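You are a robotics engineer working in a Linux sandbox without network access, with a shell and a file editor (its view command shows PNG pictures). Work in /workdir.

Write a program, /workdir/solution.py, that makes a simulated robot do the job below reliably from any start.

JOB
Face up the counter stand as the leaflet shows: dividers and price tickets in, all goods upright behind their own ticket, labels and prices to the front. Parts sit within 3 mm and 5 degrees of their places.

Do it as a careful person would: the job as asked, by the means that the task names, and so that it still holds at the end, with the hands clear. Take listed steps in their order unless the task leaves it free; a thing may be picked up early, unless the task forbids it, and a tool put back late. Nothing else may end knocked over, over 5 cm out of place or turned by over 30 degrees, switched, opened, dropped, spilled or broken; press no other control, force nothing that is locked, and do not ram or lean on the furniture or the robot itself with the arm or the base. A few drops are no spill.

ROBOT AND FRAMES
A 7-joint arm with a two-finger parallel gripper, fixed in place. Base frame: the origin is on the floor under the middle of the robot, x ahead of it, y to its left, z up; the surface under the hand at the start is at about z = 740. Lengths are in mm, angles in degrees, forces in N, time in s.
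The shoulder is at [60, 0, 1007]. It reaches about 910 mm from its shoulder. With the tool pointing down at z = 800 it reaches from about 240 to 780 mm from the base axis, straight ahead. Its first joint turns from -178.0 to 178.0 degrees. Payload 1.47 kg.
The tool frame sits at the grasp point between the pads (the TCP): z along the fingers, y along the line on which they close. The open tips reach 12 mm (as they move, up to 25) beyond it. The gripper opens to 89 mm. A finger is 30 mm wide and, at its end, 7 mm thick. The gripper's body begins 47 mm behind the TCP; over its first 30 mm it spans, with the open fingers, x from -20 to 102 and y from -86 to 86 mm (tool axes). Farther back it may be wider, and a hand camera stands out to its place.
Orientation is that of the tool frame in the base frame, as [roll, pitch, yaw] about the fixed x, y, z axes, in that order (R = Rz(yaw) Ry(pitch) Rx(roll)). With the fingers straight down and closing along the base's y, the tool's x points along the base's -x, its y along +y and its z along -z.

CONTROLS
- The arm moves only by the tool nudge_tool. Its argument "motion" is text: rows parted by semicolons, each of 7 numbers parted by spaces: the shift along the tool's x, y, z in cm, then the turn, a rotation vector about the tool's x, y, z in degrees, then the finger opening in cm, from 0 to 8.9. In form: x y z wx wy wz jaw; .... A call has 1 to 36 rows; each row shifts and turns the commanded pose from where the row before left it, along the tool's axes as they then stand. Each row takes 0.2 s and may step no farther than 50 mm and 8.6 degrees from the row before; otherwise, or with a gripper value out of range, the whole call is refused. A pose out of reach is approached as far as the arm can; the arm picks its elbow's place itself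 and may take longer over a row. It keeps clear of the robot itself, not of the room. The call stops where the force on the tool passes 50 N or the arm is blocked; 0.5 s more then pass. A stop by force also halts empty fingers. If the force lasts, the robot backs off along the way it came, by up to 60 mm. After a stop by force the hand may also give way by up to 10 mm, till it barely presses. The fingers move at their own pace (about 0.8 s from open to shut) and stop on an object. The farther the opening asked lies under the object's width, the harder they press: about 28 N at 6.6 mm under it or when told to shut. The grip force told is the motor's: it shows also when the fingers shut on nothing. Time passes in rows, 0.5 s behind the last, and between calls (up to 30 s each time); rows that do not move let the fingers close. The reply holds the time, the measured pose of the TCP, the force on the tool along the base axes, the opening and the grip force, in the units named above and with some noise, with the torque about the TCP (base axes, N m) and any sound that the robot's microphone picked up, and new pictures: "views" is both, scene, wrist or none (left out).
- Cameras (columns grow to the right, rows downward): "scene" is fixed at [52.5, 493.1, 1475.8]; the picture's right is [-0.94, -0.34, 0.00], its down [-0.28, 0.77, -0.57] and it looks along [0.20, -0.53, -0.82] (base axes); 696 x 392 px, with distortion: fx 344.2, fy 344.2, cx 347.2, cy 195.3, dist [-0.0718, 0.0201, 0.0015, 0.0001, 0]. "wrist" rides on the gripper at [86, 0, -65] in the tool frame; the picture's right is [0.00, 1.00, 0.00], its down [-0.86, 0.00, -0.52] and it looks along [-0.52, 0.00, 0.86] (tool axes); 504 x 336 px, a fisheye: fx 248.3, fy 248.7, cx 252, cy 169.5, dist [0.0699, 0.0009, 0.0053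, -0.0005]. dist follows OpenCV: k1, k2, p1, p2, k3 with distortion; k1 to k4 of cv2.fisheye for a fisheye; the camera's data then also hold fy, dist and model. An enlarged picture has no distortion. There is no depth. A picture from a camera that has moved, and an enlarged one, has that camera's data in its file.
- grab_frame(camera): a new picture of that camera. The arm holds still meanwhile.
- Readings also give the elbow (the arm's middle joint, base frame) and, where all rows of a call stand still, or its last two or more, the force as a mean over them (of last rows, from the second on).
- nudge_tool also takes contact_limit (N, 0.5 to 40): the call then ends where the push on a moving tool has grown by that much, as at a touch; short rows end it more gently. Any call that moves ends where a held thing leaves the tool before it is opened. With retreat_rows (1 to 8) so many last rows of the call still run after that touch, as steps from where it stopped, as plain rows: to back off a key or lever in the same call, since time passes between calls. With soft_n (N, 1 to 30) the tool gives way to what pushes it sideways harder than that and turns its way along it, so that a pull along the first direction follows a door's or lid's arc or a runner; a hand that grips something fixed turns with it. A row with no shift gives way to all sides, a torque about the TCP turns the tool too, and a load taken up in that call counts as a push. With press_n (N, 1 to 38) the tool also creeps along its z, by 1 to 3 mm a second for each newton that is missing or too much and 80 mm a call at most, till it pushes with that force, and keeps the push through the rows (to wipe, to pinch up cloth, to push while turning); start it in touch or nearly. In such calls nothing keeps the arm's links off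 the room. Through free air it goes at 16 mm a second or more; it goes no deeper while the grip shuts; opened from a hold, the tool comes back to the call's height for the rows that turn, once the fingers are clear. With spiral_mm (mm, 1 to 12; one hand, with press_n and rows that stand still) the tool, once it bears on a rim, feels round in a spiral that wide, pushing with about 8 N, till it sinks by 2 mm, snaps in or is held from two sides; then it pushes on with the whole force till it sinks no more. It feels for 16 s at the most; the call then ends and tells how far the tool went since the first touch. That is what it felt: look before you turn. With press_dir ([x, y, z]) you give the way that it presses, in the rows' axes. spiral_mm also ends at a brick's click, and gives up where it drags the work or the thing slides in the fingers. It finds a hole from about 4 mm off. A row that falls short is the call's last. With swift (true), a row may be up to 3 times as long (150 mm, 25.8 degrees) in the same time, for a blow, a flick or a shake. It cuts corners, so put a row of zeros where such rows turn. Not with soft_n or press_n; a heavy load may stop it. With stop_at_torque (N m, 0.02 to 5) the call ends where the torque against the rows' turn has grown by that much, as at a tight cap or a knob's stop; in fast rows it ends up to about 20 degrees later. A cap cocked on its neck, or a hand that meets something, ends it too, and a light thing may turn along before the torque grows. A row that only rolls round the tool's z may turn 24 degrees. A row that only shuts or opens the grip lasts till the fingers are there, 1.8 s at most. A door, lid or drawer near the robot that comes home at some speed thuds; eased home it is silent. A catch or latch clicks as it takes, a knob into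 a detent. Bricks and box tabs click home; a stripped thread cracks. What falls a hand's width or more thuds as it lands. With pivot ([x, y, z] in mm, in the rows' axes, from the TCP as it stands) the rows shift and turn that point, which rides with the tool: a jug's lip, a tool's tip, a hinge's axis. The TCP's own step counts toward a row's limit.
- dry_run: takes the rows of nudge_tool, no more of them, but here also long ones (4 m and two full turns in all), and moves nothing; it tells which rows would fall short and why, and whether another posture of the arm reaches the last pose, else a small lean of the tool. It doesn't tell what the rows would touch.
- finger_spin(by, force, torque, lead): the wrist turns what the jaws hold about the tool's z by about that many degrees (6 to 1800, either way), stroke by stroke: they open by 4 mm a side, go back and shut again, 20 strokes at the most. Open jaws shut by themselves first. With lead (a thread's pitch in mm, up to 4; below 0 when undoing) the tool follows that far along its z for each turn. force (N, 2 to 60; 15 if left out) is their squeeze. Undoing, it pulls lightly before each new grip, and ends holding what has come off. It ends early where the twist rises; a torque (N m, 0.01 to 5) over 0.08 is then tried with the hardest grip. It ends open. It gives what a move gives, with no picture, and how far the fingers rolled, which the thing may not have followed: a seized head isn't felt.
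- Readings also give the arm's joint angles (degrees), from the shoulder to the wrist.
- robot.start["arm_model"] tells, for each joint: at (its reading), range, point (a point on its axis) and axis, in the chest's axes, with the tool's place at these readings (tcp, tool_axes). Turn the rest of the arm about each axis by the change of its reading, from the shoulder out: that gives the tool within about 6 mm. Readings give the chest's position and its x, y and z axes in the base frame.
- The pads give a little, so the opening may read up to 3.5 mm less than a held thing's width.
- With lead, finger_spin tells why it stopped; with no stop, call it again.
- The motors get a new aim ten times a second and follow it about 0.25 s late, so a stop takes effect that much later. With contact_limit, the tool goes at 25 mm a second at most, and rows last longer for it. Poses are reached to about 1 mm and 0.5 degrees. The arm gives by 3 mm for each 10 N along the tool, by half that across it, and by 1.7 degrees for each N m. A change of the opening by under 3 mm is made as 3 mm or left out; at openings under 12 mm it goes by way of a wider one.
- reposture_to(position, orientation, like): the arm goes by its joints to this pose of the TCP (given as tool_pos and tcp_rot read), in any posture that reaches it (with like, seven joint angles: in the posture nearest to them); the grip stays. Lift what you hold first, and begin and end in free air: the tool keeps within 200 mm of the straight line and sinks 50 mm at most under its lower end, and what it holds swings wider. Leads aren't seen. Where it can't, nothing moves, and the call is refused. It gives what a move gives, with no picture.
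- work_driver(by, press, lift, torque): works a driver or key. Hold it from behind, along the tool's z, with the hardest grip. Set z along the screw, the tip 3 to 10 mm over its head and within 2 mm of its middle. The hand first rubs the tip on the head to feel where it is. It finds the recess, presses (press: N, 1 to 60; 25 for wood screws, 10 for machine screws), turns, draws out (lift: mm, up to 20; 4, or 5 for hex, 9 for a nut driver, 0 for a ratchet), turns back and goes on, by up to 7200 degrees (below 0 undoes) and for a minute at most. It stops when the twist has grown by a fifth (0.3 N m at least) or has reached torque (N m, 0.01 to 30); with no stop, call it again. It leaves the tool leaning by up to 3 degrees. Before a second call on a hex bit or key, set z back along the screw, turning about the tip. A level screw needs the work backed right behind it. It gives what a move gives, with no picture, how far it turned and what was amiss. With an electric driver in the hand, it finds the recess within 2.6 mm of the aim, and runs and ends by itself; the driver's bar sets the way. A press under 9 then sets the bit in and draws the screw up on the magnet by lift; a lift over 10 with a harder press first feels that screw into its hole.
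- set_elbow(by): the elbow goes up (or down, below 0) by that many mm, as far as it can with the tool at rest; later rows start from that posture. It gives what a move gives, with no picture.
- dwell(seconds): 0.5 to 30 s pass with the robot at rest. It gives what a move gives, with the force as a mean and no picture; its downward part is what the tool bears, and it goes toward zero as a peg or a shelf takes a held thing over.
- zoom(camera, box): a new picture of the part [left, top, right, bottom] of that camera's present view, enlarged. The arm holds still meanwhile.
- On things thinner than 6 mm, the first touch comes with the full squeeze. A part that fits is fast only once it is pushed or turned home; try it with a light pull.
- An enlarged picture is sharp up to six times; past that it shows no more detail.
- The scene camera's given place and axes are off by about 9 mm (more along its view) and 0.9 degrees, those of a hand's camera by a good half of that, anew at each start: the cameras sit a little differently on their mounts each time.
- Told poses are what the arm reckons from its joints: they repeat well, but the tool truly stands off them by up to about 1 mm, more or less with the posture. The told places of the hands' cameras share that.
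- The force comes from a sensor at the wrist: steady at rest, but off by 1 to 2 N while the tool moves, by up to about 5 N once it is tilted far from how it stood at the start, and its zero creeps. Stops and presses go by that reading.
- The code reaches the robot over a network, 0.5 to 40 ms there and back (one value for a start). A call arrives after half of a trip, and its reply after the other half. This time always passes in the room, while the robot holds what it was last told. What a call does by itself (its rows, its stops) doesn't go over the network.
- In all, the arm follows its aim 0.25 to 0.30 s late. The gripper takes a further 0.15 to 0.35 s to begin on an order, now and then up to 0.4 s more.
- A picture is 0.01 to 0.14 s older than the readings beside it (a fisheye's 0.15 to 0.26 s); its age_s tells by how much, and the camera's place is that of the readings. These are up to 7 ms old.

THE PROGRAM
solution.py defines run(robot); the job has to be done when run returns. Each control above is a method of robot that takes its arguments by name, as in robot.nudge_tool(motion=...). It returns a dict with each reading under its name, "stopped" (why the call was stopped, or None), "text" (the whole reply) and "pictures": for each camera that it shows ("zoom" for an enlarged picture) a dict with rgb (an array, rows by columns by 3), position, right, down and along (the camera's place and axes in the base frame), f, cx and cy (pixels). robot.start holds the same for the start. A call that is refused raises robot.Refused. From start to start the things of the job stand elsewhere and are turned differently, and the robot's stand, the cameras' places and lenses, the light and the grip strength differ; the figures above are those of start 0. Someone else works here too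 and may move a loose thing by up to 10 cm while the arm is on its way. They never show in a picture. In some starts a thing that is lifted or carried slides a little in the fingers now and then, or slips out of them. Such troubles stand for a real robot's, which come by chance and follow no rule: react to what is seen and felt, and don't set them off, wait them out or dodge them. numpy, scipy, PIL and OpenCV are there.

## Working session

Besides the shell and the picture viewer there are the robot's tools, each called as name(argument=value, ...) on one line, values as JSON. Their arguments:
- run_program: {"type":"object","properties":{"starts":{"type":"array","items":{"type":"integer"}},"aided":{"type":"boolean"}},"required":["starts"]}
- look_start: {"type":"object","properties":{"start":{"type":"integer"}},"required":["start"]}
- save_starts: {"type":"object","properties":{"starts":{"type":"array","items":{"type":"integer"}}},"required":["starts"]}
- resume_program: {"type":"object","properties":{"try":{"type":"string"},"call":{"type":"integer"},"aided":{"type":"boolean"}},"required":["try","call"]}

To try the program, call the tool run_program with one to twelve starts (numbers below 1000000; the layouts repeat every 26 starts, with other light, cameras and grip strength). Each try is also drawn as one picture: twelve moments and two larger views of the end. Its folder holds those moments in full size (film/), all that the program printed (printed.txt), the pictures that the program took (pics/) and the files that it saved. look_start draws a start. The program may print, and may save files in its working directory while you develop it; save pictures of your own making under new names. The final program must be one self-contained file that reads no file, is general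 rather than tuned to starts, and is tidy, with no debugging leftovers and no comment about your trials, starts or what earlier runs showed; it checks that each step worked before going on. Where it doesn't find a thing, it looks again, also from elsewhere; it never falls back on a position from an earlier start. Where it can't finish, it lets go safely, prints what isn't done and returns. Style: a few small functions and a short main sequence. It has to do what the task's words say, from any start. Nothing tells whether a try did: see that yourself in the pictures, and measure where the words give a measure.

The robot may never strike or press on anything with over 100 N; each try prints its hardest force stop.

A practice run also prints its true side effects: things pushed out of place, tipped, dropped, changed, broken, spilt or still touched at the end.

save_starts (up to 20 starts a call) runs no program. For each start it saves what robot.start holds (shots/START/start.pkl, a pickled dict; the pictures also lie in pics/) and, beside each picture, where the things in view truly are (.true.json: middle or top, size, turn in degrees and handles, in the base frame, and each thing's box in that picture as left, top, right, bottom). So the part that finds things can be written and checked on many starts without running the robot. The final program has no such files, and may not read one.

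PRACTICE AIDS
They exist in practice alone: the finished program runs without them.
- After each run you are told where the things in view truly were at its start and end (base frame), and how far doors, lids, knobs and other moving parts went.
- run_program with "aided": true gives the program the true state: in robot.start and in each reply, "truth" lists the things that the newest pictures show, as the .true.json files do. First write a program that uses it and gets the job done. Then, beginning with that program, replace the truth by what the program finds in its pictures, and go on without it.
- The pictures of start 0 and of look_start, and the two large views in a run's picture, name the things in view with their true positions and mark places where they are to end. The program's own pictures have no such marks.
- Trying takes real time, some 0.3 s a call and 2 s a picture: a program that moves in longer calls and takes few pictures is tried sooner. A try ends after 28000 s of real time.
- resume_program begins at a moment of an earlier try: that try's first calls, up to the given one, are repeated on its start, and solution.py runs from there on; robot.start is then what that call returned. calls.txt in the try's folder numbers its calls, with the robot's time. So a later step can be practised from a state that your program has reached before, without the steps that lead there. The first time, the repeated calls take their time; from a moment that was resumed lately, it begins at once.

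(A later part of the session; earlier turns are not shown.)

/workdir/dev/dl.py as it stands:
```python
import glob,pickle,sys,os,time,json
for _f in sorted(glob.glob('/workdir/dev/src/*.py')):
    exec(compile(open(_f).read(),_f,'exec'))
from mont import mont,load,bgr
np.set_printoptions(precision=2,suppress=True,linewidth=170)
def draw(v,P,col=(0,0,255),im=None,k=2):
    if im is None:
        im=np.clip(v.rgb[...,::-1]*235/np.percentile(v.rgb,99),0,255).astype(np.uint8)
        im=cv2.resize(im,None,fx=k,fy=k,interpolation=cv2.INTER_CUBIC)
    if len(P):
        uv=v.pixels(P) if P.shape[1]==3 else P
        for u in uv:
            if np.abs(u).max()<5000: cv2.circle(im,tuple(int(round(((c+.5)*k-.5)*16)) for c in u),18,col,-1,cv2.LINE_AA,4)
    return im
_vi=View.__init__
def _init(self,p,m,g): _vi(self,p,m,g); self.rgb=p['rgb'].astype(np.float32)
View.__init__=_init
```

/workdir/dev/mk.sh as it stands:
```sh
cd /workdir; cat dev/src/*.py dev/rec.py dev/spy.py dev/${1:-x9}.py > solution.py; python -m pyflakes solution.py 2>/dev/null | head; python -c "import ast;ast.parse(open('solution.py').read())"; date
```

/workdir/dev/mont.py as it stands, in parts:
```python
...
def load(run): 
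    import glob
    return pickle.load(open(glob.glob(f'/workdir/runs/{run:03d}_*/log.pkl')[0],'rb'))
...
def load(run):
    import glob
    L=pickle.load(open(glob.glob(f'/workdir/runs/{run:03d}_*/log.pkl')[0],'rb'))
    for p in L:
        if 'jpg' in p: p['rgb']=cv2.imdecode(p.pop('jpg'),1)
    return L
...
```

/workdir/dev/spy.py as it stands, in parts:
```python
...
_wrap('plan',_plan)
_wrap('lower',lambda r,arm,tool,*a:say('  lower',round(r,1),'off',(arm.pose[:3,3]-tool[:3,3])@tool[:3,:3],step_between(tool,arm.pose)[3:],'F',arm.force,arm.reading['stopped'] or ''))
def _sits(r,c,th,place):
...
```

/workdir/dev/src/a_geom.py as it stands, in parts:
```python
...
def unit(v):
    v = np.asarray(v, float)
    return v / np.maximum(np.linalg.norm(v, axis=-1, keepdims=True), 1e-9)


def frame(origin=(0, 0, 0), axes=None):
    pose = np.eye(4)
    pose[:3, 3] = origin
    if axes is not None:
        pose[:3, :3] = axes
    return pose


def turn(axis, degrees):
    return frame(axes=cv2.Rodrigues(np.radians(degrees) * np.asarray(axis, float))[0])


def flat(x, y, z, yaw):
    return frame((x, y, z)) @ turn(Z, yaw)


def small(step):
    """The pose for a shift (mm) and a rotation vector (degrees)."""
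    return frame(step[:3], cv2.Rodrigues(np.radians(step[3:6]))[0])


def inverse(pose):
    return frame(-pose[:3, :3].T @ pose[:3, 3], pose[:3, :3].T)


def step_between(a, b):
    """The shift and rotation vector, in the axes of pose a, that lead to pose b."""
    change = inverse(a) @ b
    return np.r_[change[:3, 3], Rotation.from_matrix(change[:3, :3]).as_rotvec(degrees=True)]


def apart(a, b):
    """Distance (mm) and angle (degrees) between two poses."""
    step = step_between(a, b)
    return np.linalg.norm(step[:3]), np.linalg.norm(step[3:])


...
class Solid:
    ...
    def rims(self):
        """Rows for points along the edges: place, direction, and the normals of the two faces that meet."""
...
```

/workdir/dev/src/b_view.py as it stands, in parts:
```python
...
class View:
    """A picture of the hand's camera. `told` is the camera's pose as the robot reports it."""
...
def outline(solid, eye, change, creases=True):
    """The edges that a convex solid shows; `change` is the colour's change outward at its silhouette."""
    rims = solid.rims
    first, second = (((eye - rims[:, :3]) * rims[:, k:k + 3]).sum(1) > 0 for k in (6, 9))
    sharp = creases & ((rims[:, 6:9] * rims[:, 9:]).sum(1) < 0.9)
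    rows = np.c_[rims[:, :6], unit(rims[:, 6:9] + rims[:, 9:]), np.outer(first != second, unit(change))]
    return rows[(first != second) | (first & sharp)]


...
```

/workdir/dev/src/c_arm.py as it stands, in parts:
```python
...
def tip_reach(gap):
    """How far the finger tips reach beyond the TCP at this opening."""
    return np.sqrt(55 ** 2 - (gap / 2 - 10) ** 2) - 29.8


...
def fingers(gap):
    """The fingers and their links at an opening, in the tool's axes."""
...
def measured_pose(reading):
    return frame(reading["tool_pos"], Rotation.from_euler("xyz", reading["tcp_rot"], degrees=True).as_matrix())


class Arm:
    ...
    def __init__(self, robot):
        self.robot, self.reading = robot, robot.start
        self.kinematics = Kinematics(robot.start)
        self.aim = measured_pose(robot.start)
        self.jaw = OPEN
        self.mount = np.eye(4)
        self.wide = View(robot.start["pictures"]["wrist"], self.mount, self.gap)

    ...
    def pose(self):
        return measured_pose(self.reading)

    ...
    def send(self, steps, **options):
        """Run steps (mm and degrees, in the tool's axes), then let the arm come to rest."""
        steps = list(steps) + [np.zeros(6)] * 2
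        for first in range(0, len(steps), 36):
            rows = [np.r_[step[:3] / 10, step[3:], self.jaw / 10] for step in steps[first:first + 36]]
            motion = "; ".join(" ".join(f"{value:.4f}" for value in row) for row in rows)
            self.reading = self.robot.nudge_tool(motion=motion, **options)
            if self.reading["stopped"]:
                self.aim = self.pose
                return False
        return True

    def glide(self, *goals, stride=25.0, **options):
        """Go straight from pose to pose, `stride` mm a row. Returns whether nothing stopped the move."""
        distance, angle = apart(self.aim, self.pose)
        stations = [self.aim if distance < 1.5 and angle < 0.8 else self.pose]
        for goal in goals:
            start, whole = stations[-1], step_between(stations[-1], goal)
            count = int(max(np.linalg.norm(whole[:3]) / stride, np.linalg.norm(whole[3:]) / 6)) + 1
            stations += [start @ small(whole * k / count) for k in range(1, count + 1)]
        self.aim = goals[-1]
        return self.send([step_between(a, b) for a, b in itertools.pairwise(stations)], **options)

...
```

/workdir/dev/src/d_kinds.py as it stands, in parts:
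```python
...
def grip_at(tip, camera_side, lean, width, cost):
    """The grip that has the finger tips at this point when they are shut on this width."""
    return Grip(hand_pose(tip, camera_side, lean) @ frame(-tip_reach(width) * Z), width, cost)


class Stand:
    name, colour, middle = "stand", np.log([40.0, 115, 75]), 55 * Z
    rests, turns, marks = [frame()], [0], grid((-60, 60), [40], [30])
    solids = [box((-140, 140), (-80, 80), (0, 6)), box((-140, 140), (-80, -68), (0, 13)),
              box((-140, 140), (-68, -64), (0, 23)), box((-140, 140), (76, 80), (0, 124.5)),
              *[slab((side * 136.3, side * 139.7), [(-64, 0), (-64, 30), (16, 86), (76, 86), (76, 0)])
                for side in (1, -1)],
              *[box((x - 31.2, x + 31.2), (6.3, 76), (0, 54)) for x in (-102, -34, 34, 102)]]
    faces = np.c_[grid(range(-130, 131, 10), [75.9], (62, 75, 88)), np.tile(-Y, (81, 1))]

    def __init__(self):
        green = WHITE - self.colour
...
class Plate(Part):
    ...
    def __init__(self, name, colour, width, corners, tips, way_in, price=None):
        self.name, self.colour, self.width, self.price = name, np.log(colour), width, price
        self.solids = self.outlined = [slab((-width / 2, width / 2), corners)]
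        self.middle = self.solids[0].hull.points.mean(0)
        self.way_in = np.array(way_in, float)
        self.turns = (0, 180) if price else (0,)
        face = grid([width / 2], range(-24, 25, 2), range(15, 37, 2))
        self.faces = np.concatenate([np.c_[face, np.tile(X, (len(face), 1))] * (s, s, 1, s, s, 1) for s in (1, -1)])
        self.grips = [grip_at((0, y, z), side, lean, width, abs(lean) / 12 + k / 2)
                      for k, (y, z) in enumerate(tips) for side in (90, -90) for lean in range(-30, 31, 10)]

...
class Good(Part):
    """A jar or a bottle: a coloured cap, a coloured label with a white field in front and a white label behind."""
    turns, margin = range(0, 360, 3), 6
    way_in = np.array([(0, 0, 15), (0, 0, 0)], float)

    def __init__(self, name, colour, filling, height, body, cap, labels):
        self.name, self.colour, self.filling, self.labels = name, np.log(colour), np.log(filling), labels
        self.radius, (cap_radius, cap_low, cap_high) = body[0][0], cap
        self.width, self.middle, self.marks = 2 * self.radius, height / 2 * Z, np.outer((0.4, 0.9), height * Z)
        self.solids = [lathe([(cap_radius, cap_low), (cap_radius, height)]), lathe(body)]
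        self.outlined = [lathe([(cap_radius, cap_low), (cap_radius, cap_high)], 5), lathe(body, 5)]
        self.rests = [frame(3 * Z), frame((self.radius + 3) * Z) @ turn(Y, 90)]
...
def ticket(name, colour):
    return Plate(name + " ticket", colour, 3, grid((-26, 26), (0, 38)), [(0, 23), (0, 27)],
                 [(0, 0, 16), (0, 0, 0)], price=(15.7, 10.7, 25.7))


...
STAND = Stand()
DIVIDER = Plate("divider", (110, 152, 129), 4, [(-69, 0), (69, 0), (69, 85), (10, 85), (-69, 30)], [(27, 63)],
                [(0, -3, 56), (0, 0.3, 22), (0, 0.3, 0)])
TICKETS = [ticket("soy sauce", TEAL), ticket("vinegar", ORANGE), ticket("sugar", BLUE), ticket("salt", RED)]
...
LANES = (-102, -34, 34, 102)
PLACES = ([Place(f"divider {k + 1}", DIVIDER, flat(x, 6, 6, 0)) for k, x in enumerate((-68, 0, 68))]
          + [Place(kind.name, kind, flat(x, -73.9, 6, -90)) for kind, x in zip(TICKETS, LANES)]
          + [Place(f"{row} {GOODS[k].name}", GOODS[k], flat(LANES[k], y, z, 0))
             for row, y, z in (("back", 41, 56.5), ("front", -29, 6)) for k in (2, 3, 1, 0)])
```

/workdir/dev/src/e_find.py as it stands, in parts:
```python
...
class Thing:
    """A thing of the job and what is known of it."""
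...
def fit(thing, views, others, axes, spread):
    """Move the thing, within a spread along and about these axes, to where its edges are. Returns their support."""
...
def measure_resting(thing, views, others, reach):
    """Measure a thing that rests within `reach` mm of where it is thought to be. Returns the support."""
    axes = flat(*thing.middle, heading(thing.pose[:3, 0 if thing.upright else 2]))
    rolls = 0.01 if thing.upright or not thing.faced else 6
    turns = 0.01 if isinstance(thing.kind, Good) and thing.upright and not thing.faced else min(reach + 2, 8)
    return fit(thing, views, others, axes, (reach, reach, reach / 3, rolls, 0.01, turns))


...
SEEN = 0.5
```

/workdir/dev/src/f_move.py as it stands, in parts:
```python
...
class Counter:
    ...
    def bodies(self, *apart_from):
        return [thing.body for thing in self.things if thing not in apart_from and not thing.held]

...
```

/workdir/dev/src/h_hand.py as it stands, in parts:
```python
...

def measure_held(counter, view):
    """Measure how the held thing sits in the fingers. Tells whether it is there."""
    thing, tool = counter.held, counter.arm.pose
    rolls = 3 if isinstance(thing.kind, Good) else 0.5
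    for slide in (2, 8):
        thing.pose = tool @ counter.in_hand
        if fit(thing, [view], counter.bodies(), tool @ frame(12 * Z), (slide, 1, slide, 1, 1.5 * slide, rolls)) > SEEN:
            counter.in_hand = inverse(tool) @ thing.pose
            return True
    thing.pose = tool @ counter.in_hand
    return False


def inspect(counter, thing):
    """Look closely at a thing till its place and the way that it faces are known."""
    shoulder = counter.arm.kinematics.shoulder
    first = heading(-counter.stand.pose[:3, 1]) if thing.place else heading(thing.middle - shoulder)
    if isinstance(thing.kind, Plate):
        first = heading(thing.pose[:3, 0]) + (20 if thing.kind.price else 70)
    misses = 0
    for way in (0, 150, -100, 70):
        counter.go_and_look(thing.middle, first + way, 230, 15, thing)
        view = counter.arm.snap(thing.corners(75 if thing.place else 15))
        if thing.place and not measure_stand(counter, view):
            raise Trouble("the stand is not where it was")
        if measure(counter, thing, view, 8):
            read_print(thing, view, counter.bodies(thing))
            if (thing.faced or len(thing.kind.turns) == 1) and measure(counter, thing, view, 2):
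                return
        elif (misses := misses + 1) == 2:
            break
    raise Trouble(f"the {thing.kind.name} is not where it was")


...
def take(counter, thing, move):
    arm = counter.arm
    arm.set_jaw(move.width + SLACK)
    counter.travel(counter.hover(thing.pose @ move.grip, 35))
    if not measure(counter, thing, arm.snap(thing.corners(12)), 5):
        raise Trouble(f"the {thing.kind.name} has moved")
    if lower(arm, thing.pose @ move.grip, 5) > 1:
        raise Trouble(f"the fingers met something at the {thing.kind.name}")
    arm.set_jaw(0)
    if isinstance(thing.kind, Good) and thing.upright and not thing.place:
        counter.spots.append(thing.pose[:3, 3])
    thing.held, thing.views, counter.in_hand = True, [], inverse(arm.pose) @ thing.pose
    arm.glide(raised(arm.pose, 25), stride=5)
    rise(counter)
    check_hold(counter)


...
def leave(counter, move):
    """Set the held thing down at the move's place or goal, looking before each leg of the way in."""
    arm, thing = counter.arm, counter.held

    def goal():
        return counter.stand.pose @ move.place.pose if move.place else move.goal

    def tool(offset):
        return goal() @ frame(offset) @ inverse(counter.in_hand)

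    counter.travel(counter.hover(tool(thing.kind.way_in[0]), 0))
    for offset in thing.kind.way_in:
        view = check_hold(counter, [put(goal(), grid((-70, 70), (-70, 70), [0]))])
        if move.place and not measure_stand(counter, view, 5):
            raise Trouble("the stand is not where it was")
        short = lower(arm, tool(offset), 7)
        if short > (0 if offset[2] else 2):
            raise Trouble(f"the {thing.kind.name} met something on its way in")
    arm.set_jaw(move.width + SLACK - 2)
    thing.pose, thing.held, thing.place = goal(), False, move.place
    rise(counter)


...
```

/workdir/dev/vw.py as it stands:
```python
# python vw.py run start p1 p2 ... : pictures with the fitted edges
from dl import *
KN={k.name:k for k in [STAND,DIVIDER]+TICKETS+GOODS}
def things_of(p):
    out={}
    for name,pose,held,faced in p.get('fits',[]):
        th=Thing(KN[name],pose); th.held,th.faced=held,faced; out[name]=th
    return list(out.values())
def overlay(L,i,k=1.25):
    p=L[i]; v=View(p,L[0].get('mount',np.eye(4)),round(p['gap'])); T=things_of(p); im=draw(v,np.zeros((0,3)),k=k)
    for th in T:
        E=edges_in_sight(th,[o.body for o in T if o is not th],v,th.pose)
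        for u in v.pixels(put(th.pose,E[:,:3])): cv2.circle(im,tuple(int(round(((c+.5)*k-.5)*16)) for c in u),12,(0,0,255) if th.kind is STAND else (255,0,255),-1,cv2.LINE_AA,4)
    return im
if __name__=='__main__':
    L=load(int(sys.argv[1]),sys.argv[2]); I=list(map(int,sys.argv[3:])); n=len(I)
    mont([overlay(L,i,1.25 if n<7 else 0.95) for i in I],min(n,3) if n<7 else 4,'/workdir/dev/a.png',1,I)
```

View /workdir/dev/a.png

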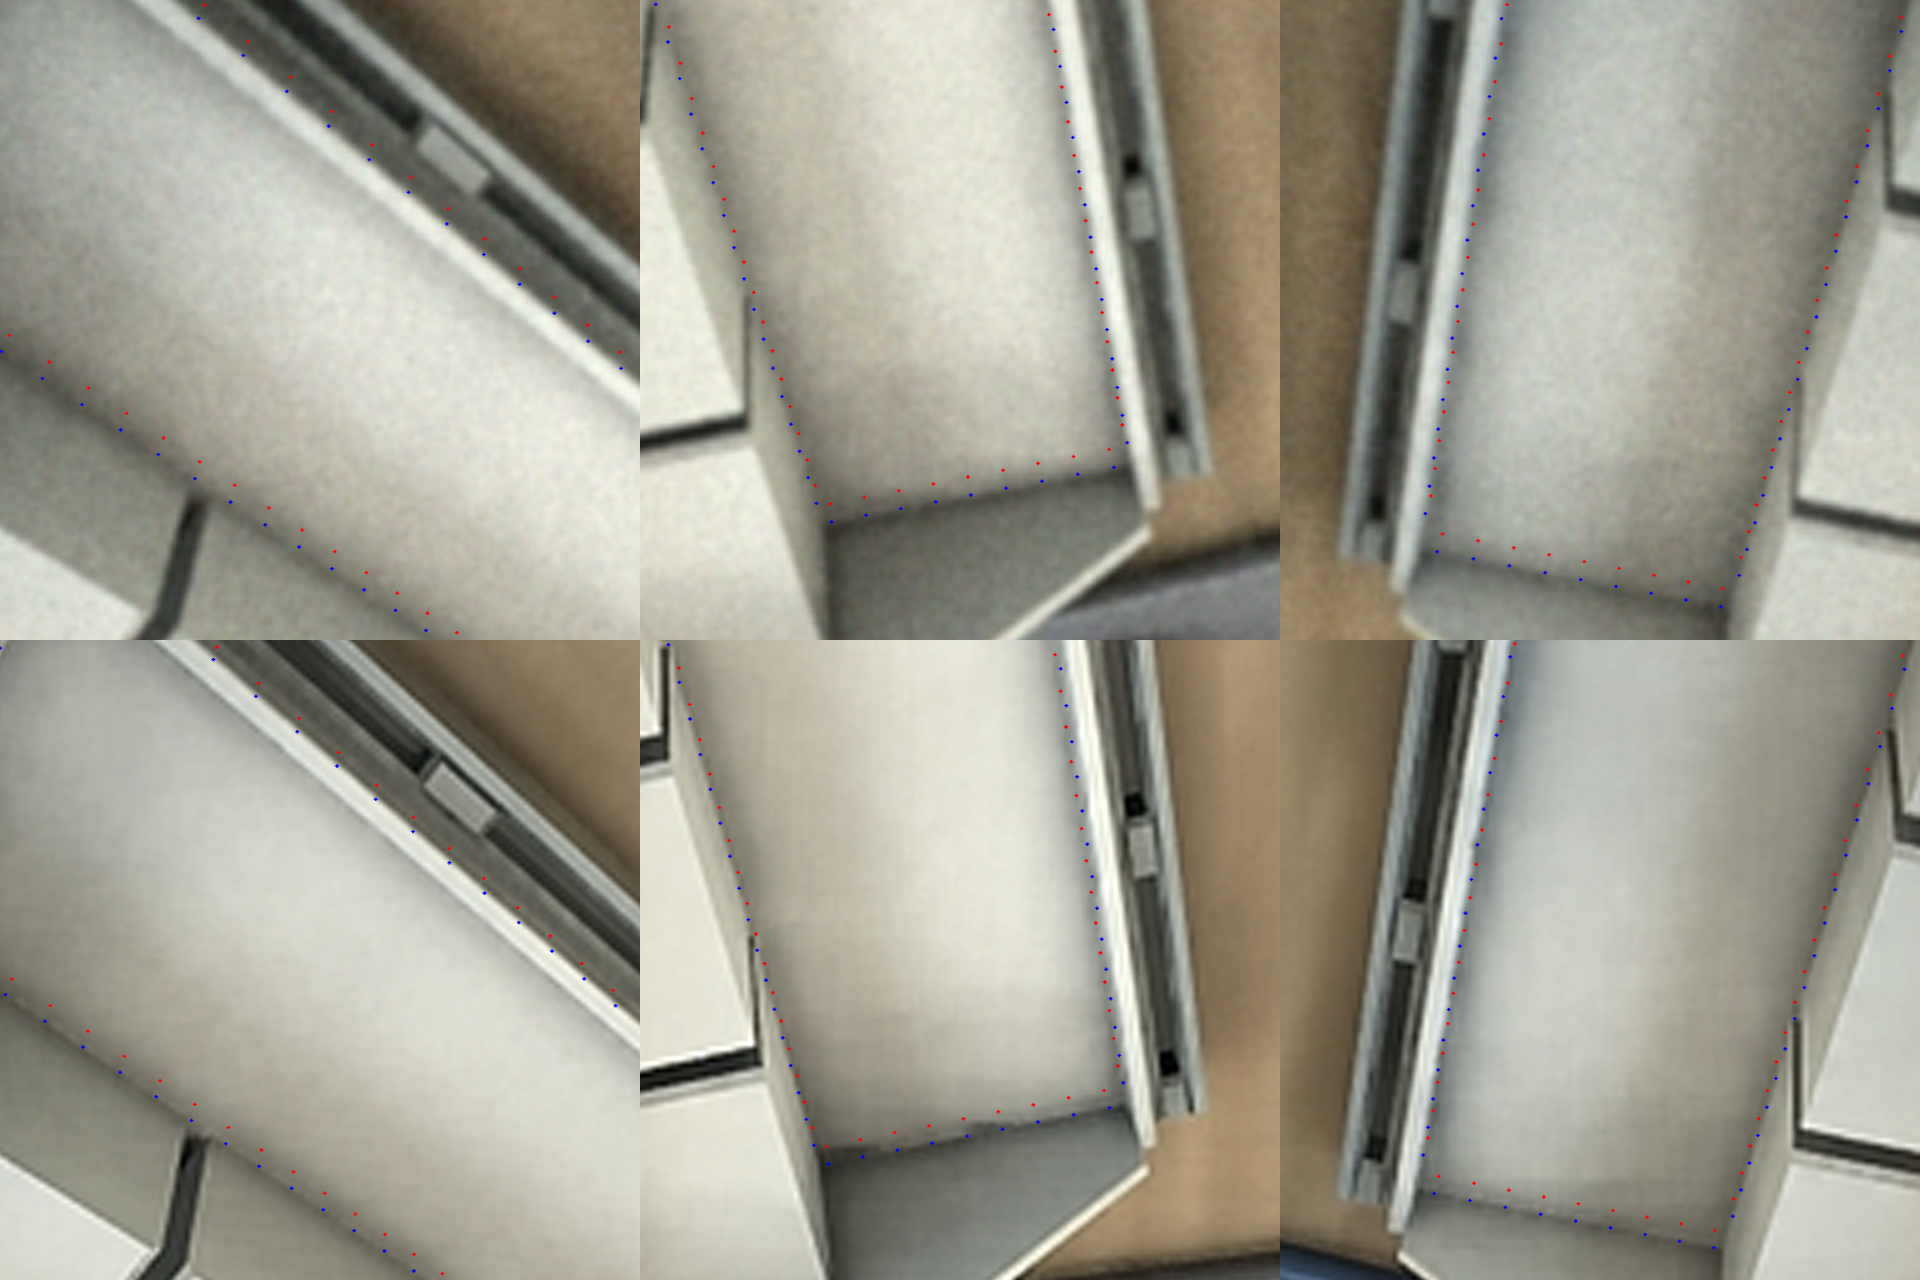

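```bash
cd /workdir; python - <<'E'
p='/workdir/dev/src/d_kinds.py'; s=open(p).read()
s=s.replace("solids = [box((-140, 140), (-80, 80), (0, 6)), box((-140, 140), (-80, -68), (0, 13)),","solids = [box((-140, 140), (-80, 80), (0, 12)),")
s=s.replace("[(0, -3, 56), (0, 0.3, 22), (0, 0.3, 0)]","[(0, -3, 50), (0, 0.3, 16), (0, 0.3, 0)]")
s=s.replace("flat(x, 6, 6, 0)","flat(x, 6, 12, 0)").replace('(("back", 41, 56.5), ("front", -29, 6))','(("back", 41, 57), ("front", -29, 12))')
s=s.replace("abs(lean) / 12 + k / 2)","abs(lean) / 12 + k / 2 + (side > 0 and not price))")
open(p,'w').write(s)
p='/workdir/dev/src/c_arm.py'; s=open(p).read()
s=s.replace('''        distance, angle = apart(self.aim, self.pose)
        stations = [self.aim if distance < 1.5 and angle < 0.8 else self.pose]
''','''        stations = [self.pose]
''').replace("        self.aim = goals[-1]\n","").replace("                self.aim = self.pose\n","").replace("            self.aim = self.pose\n","").replace("        self.aim = measured_pose(robot.start)\n","")
open(p,'w').write(s)
p='/workdir/dev/src/e_find.py'; s=open(p).read()
s=s.replace("    return fit(thing, views, others, axes, (reach, reach, reach / 3, rolls, 0.01, turns))",
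"""    height = 0.3 if isinstance(thing.kind, Plate) else reach / 3
    return fit(thing, views, others, axes, (reach, reach, height, rolls, 0.01, turns))""")
open(p,'w').write(s)
p='/workdir/dev/src/h_hand.py'; s=open(p).read()
i=s.index('def measure_held('); j=s.index('def inspect(')
s=s[:i]+'''def measure_held(counter, view):
    """Measure how the held thing sits in the fingers. Tells whether it is there."""
    thing, tool = counter.held, counter.arm.pose
    rolls = 3 if isinstance(thing.kind, Good) else 0.5
    for slide in (1.2, 8):
        thing.pose = tool @ counter.gripped
        if fit(thing, [view], counter.bodies(), tool @ frame(12 * Z), (slide, 1, slide, 1, slide, rolls)) > SEEN:
            counter.in_hand = inverse(tool) @ thing.pose
            if slide > 2:
                counter.gripped = counter.in_hand
            return True
    thing.pose = tool @ counter.in_hand
    return False


'''+s[j:]
s=s.replace("""    thing.held, thing.views, counter.in_hand = True, [], inverse(arm.pose) @ thing.pose
""","""    off_centre = step_between(arm.pose, thing.pose @ move.grip) * (1, 0, 1, 0, 1, 0)
    counter.in_hand = counter.gripped = small(off_centre) @ inverse(move.grip)
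    thing.held, thing.views = True, []
""")
s=s.replace("if short > (0 if offset[2] else 2):","if short > (0 if offset[2] else 2.5):")
open(p,'w').write(s)
p='/workdir/dev/spy.py'; s=open(p).read()
s=s.replace("arm.reading['stopped'] or '')","(arm.reading['stopped'] or '')[:60])")
open(p,'w').write(s)
E
sh dev/mk.sh
```

```text
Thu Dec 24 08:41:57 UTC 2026
```

run_program(starts=[27], aided=true)

```text
start 27: the program ran to its end; ended at 99 s after 67 calls; force stops 0; side effects: fu divider2 is still touched; picture: runs/019_start27/film.png
truly, at the start (base frame, mm): counter stand middle [340.0, 484.0, 802.0], turned -53.0 degrees; lane divider middle [123.0, 368.0, 787.0], turned 47.0 degrees; lane divider middle [148.0, 394.0, 787.0], turned 47.0 degrees; lane divider middle [173.0, 420.0, 787.0], turned 47.0 degrees; soy sauce price ticket middle [308.0, 284.0, 764.0], turned -43.0 degrees; small soy sauce bottle middle [14.0, 580.0, 767.0], turned 45.0 degrees; small soy sauce bottle middle [527.0, 209.0, 819.0], turned 125.0 degrees; vinegar price ticket middle [213.0, 291.0, 764.0], turned -43.0 degrees; small vinegar bottle middle [81.0, 654.0, 819.0], turned -120.0 degrees; small vinegar bottle middle [453.0, 141.0, 767.0], turned -135.0 degrees; sugar price ticket middle [267.0, 240.0, 764.0], turned -43.0 degrees; small sugar jar middle [126.0, 590.0, 795.0], turned 91.0 degrees; small sugar jar middle [467.0, 268.0, 795.0], turned 175.0 degrees; salt price ticket middle [254.0, 335.0, 764.0], turned -43.0 degrees; small salt jar middle [22.0, 713.0, 795.0], turned 85.0 degrees; small salt jar middle [586.0, 149.0, 795.0], turned -100.0 degrees
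truly, at the end (base frame, mm): counter stand middle [340.0, 484.0, 802.0], turned -53.0 degrees; lane divider middle [123.0, 368.0, 787.0], turned 47.0 degrees; lane divider middle [148.0, 394.0, 787.0], turned 47.0 degrees; lane divider middle [303.0, 542.0, 804.0], turned -54.0 degrees; soy sauce price ticket middle [308.0, 284.0, 764.0], turned -43.0 degrees; small soy sauce bottle middle [14.0, 580.0, 767.0], turned 45.0 degrees; small soy sauce bottle middle [527.0, 209.0, 819.0], turned 125.0 degrees; vinegar price ticket middle [213.0, 291.0, 764.0], turned -43.0 degrees; small vinegar bottle middle [81.0, 654.0, 819.0], turned -120.0 degrees; small vinegar bottle middle [453.0, 141.0, 767.0], turned -135.0 degrees; sugar price ticket middle [267.0, 240.0, 764.0], turned -43.0 degrees; small sugar jar middle [126.0, 590.0, 795.0], turned 91.0 degrees; small sugar jar middle [467.0, 268.0, 795.0], turned 175.0 degrees; salt price ticket middle [254.0, 335.0, 764.0], turned -43.0 degrees; small salt jar middle [22.0, 713.0, 795.0], turned 85.0 degrees; small salt jar middle [586.0, 149.0, 795.0], turned -100.0 degrees
divider 1: the divider met something on its way in
Traceback (most recent call last):
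  File "solution.py", line 1339, in run
    for place in PLACES: fill(c,place)
                         ~~~~^^^^^^^^^
  File "solution.py", line 1262, in fill
    leave(counter, move)
    ~~~~~^^^^^^^^^^^^^^^
  File "solution.py", line 1237, in leave
    raise Trouble(f"the {thing.kind.name} met something on its way in")
<run_path>.Trouble: the divider met something on its way in
```

```bash
cd /workdir; cat runs/019_start27/log.txt | cut -c1-150 | head -100
```

```text
    57 #42   p14     measure divider True 0.83  err [-0.2 -1.7 -0. ] yaw 0.8 tilt 0.0/0
    57 #42   p14     measure divider True 0.85  err [-0.2 -1.6 -0. ] yaw 0.8 tilt 0.0/0
    57 #42   p14   PLAN divider 1 direct lean 0 side -90
    67 #48   p15     measure divider True 0.65 0.67  err [-0.7 -0.9  0. ] yaw -0.7 tilt 0.0/0
    71 #50   p15     lower 0.0 off [ 0.2 -0.1 -0.1] [ 0.1 -0.  -0.1] F [ 0.  -0.1 -0.1] 
    76 #54   p16     held True 0.80 gap 4.0 slid [-0.4  0.2 -0.2  1.6  0.   0.9] err [ 0.2 -0.2  0.6] yaw -0.5 tilt 1.3/0
    86 #59   p17     held True 0.55 gap 4.0 slid [ 0.  -0.2  0.2 -0.1 -0.4  0.1] err [ 0.4 -1.2  2.7] yaw 0.3 tilt 1.9/3
    86 #59   p17     stand True 0.89 err [ 1.  -0.4  0.2] yaw -0.5 tilt 0.1/0
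    92 #61   p17     lower 0.0 off [-0.  -0.8  0.6] [-0.2 -0.2 -0.1] F [-0.2 -0.1 -0.4] 
    92 #62   p18     held True 0.15 0.61 gap 4.0 slid [ 4.1 -0.3  3.2 -0.4 -5.6 -0.4] err [ 0.1 -1.4 -2.5] yaw 0.1 tilt 5.4/2
    92 #62   p18     stand True 0.86 err [ 1.1 -0.2  0.2] yaw -0.5 tilt 0.1/0
    96 #64   p18     lower 0.0 off [0.2 0.9 0.8] [-0.  -0.1 -0.2] F [-4.7 -3.4  1. ] 
    96 #65   p19     held False 0.09 0.28 gap 4.0 slid [ 4.1 -0.3  3.2 -0.4 -5.6 -0.4] err [-0.1 -1.9 -2.4] yaw 0.7 tilt 0.0/3
    96 #65   p19     stand True 0.69 err [ 0.9 -2.  -1.8] yaw -0.5 tilt 0.1/1
    99 #67   p19     lower 6.6 off [ 2.8  0.7 -6.4] [-0.1  0.6 -0. ] F [-2.7 -3.   0.5] stopped in row 4: the force on the tool changed by as much a
```

```bash
cd /workdir/dev; python vw.py 19 27 15 16 17 18 19; python - <<'E'
from mont import load
L=load(19,27)
for i in range(15,20): print(i,[(t['centre'],t['yaw'],t['tilt'],t['foot_top_z']) for t in L[i]['truth'] if 'divider' in t['name']][-1],L[i]['position'])
E
sed -n 50,67p ../runs/019_start27/calls.txt | tr '\n' ';'
```

```text
15 ([173.0, 420.0, 787.0], 47.0, 0, [745.0, 830.0]) [217.9 378.8 941.8]
16 ([173.0, 420.0, 822.0], 46.0, 0, [780.0, 865.0]) [216.6 378.5 932. ]
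17 ([303.0, 541.0, 921.0], -53.0, 3, [876.0, 966.0]) [ 257.2  500.9 1033.7]
18 ([304.0, 540.0, 841.0], -53.0, 2, [796.0, 886.0]) [255.7 503.3 953.9]
19 ([306.0, 543.0, 812.0], -54.0, 3, [766.0, 858.0]) [265.  513.4 930.2]
50 71.3 s nudge_tool;51 73.4 s nudge_tool;52 75.4 s nudge_tool;53 76.5 s nudge_tool;54 76.5 s zoom;55 77.9 s reposture_to;56 84.0 s reposture_to;57 84.9 s reposture_to;58 85.9 s nudge_tool;59 85.9 s zoom;60 90.2 s nudge_tool;61 92.1 s nudge_tool;62 92.1 s zoom;63 94.6 s nudge_tool;64 96.5 s nudge_tool;65 96.5 s zoom;66 98.2 s nudge_tool;67 99.4 s nudge_tool;
```

View /workdir/dev/a.png

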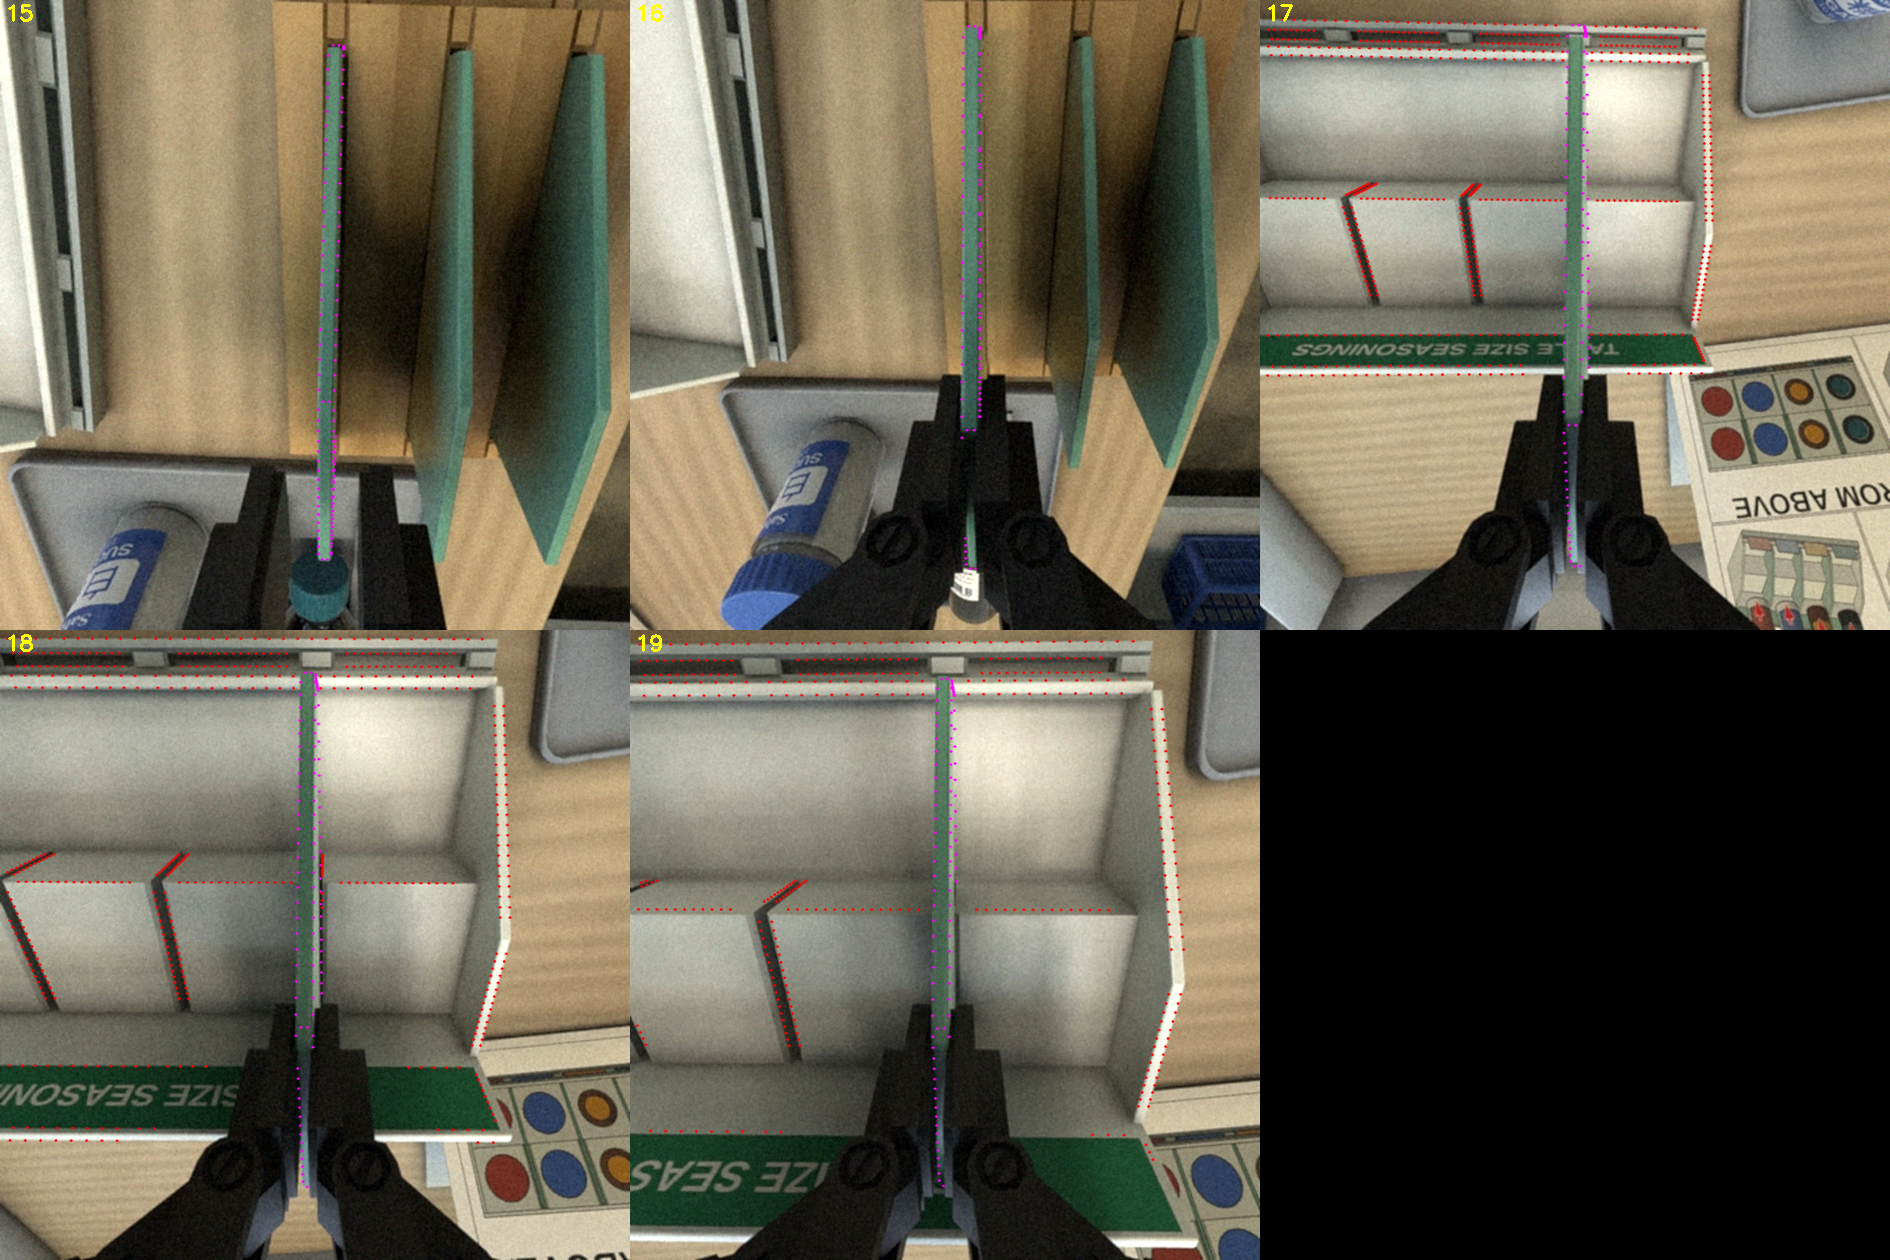

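```bash
cd /workdir; python - <<'E'
p='/workdir/dev/src/d_kinds.py'; s=open(p).read()
s=s.replace('''[(27, 63)],
                [(0, -3, 50), (0, 0.3, 16), (0, 0.3, 0)])''','''[(18, 61)],
                [frame((0, 69 + y, z)) @ turn(X, 3) @ frame(-69 * Y) for y, z in ((-3, 58), (1.5, 8))])''')
s=s.replace("[(0, 0, 16), (0, 0, 0)], price","[frame(16 * Z), frame()], price")
s=s.replace("self.way_in = np.array(way_in, float)","self.way_in = way_in")
s=s.replace("way_in = np.array([(0, 0, 15), (0, 0, 0)], float)","way_in = [frame(15 * Z), frame()]")
open(p,'w').write(s)
p='/workdir/dev/src/b_view.py'; s=open(p).read()
s=s.replace("first, second = (((eye - rims[:, :3]) * rims[:, k:k + 3]).sum(1) > 0 for k in (6, 9))","first, second = ((unit(eye - rims[:, :3]) * rims[:, k:k + 3]).sum(1) > 0.07 for k in (6, 9))")
open(p,'w').write(s)
p='/workdir/dev/src/h_hand.py'; s=open(p).read()
s=s.replace("return goal() @ frame(offset) @ inverse","return goal() @ offset @ inverse")
s=s.replace("if short > (0 if offset[2] else 2.5):","if short > (5 if offset is thing.kind.way_in[-1] else 0):")
s=s.replace('''    for slide in (1.2, 8):
        thing.pose = tool @ counter.gripped
        if fit(thing, [view], counter.bodies(), tool @ frame(12 * Z), (slide, 1, slide, 1, slide, rolls)) > SEEN:
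''','''    pads = tool @ frame((tip_reach(view.gap) - 9) * Z)
    for slide in (1.5, 7):
        thing.pose = tool @ counter.gripped
        if fit(thing, [view], counter.bodies(), pads, (slide / 3, 1, slide, 1, slide, rolls)) > SEEN:
''')
open(p,'w').write(s)
E
cd dev; cat > t_held.py <<'E'
from vw import *
L=load(19,27); M=L[0]['mount']
p=L[16]; v=View(p,M,4); G=grip_at((0,27,63),-90,0,4,0).pose
for i in (16,17,18,19):
    p=L[i]; v=View(p,M,4); T=things_of(p); st=[t.body for t in T if t.kind is STAND]
    for sl in (1.5,4,7):
        th=Thing(DIVIDER,v.tool@inverse(G)); th.held=True; pads=v.tool@frame(15*Z)
        sup=fit(th,[v],st,pads,(sl/3,1,sl,1,sl,.5))
        print(i,sl,round(sup,2),step_between(pads,th.pose@G@frame(15*Z)))
E
python t_held.py
```

```text
16 1.5 0.91 [-0.1  -0.34 -0.04 -0.1  -1.22  0.17]
16 4 0.88 [-0.25 -0.2  -2.26 -0.05 -1.28  0.14]
16 7 0.83 [-0.55 -0.04 -5.91 -0.2  -1.31  0.08]
17 1.5 0.79 [-0.1  -0.05 -0.27 -0.3  -0.45  0.09]
17 4 0.86 [-0.27 -0.05  0.71 -0.06 -2.96 -0.01]
17 7 0.8 [-0.57 -0.02 -0.96 -0.15 -2.8  -0.01]
18 1.5 0.23 [ 0.01 -0.02  0.36 -0.19  0.06  0.06]
18 4 0.75 [-0.55  0.   -0.56 -0.18 -2.85 -0.07]
18 7 0.75 [-0.66 -0.01 -0.41 -0.2  -2.76 -0.07]
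19 1.5 0.2 [ 0.03 -0.02  0.36 -0.12 -0.35  0.05]
19 4 0.8 [-0.24 -0.15 -0.37 -0.03 -2.57  0.08]
19 7 0.85 [ 0.03 -0.17 -0.81 -0.03 -2.92  0.1 ]
```

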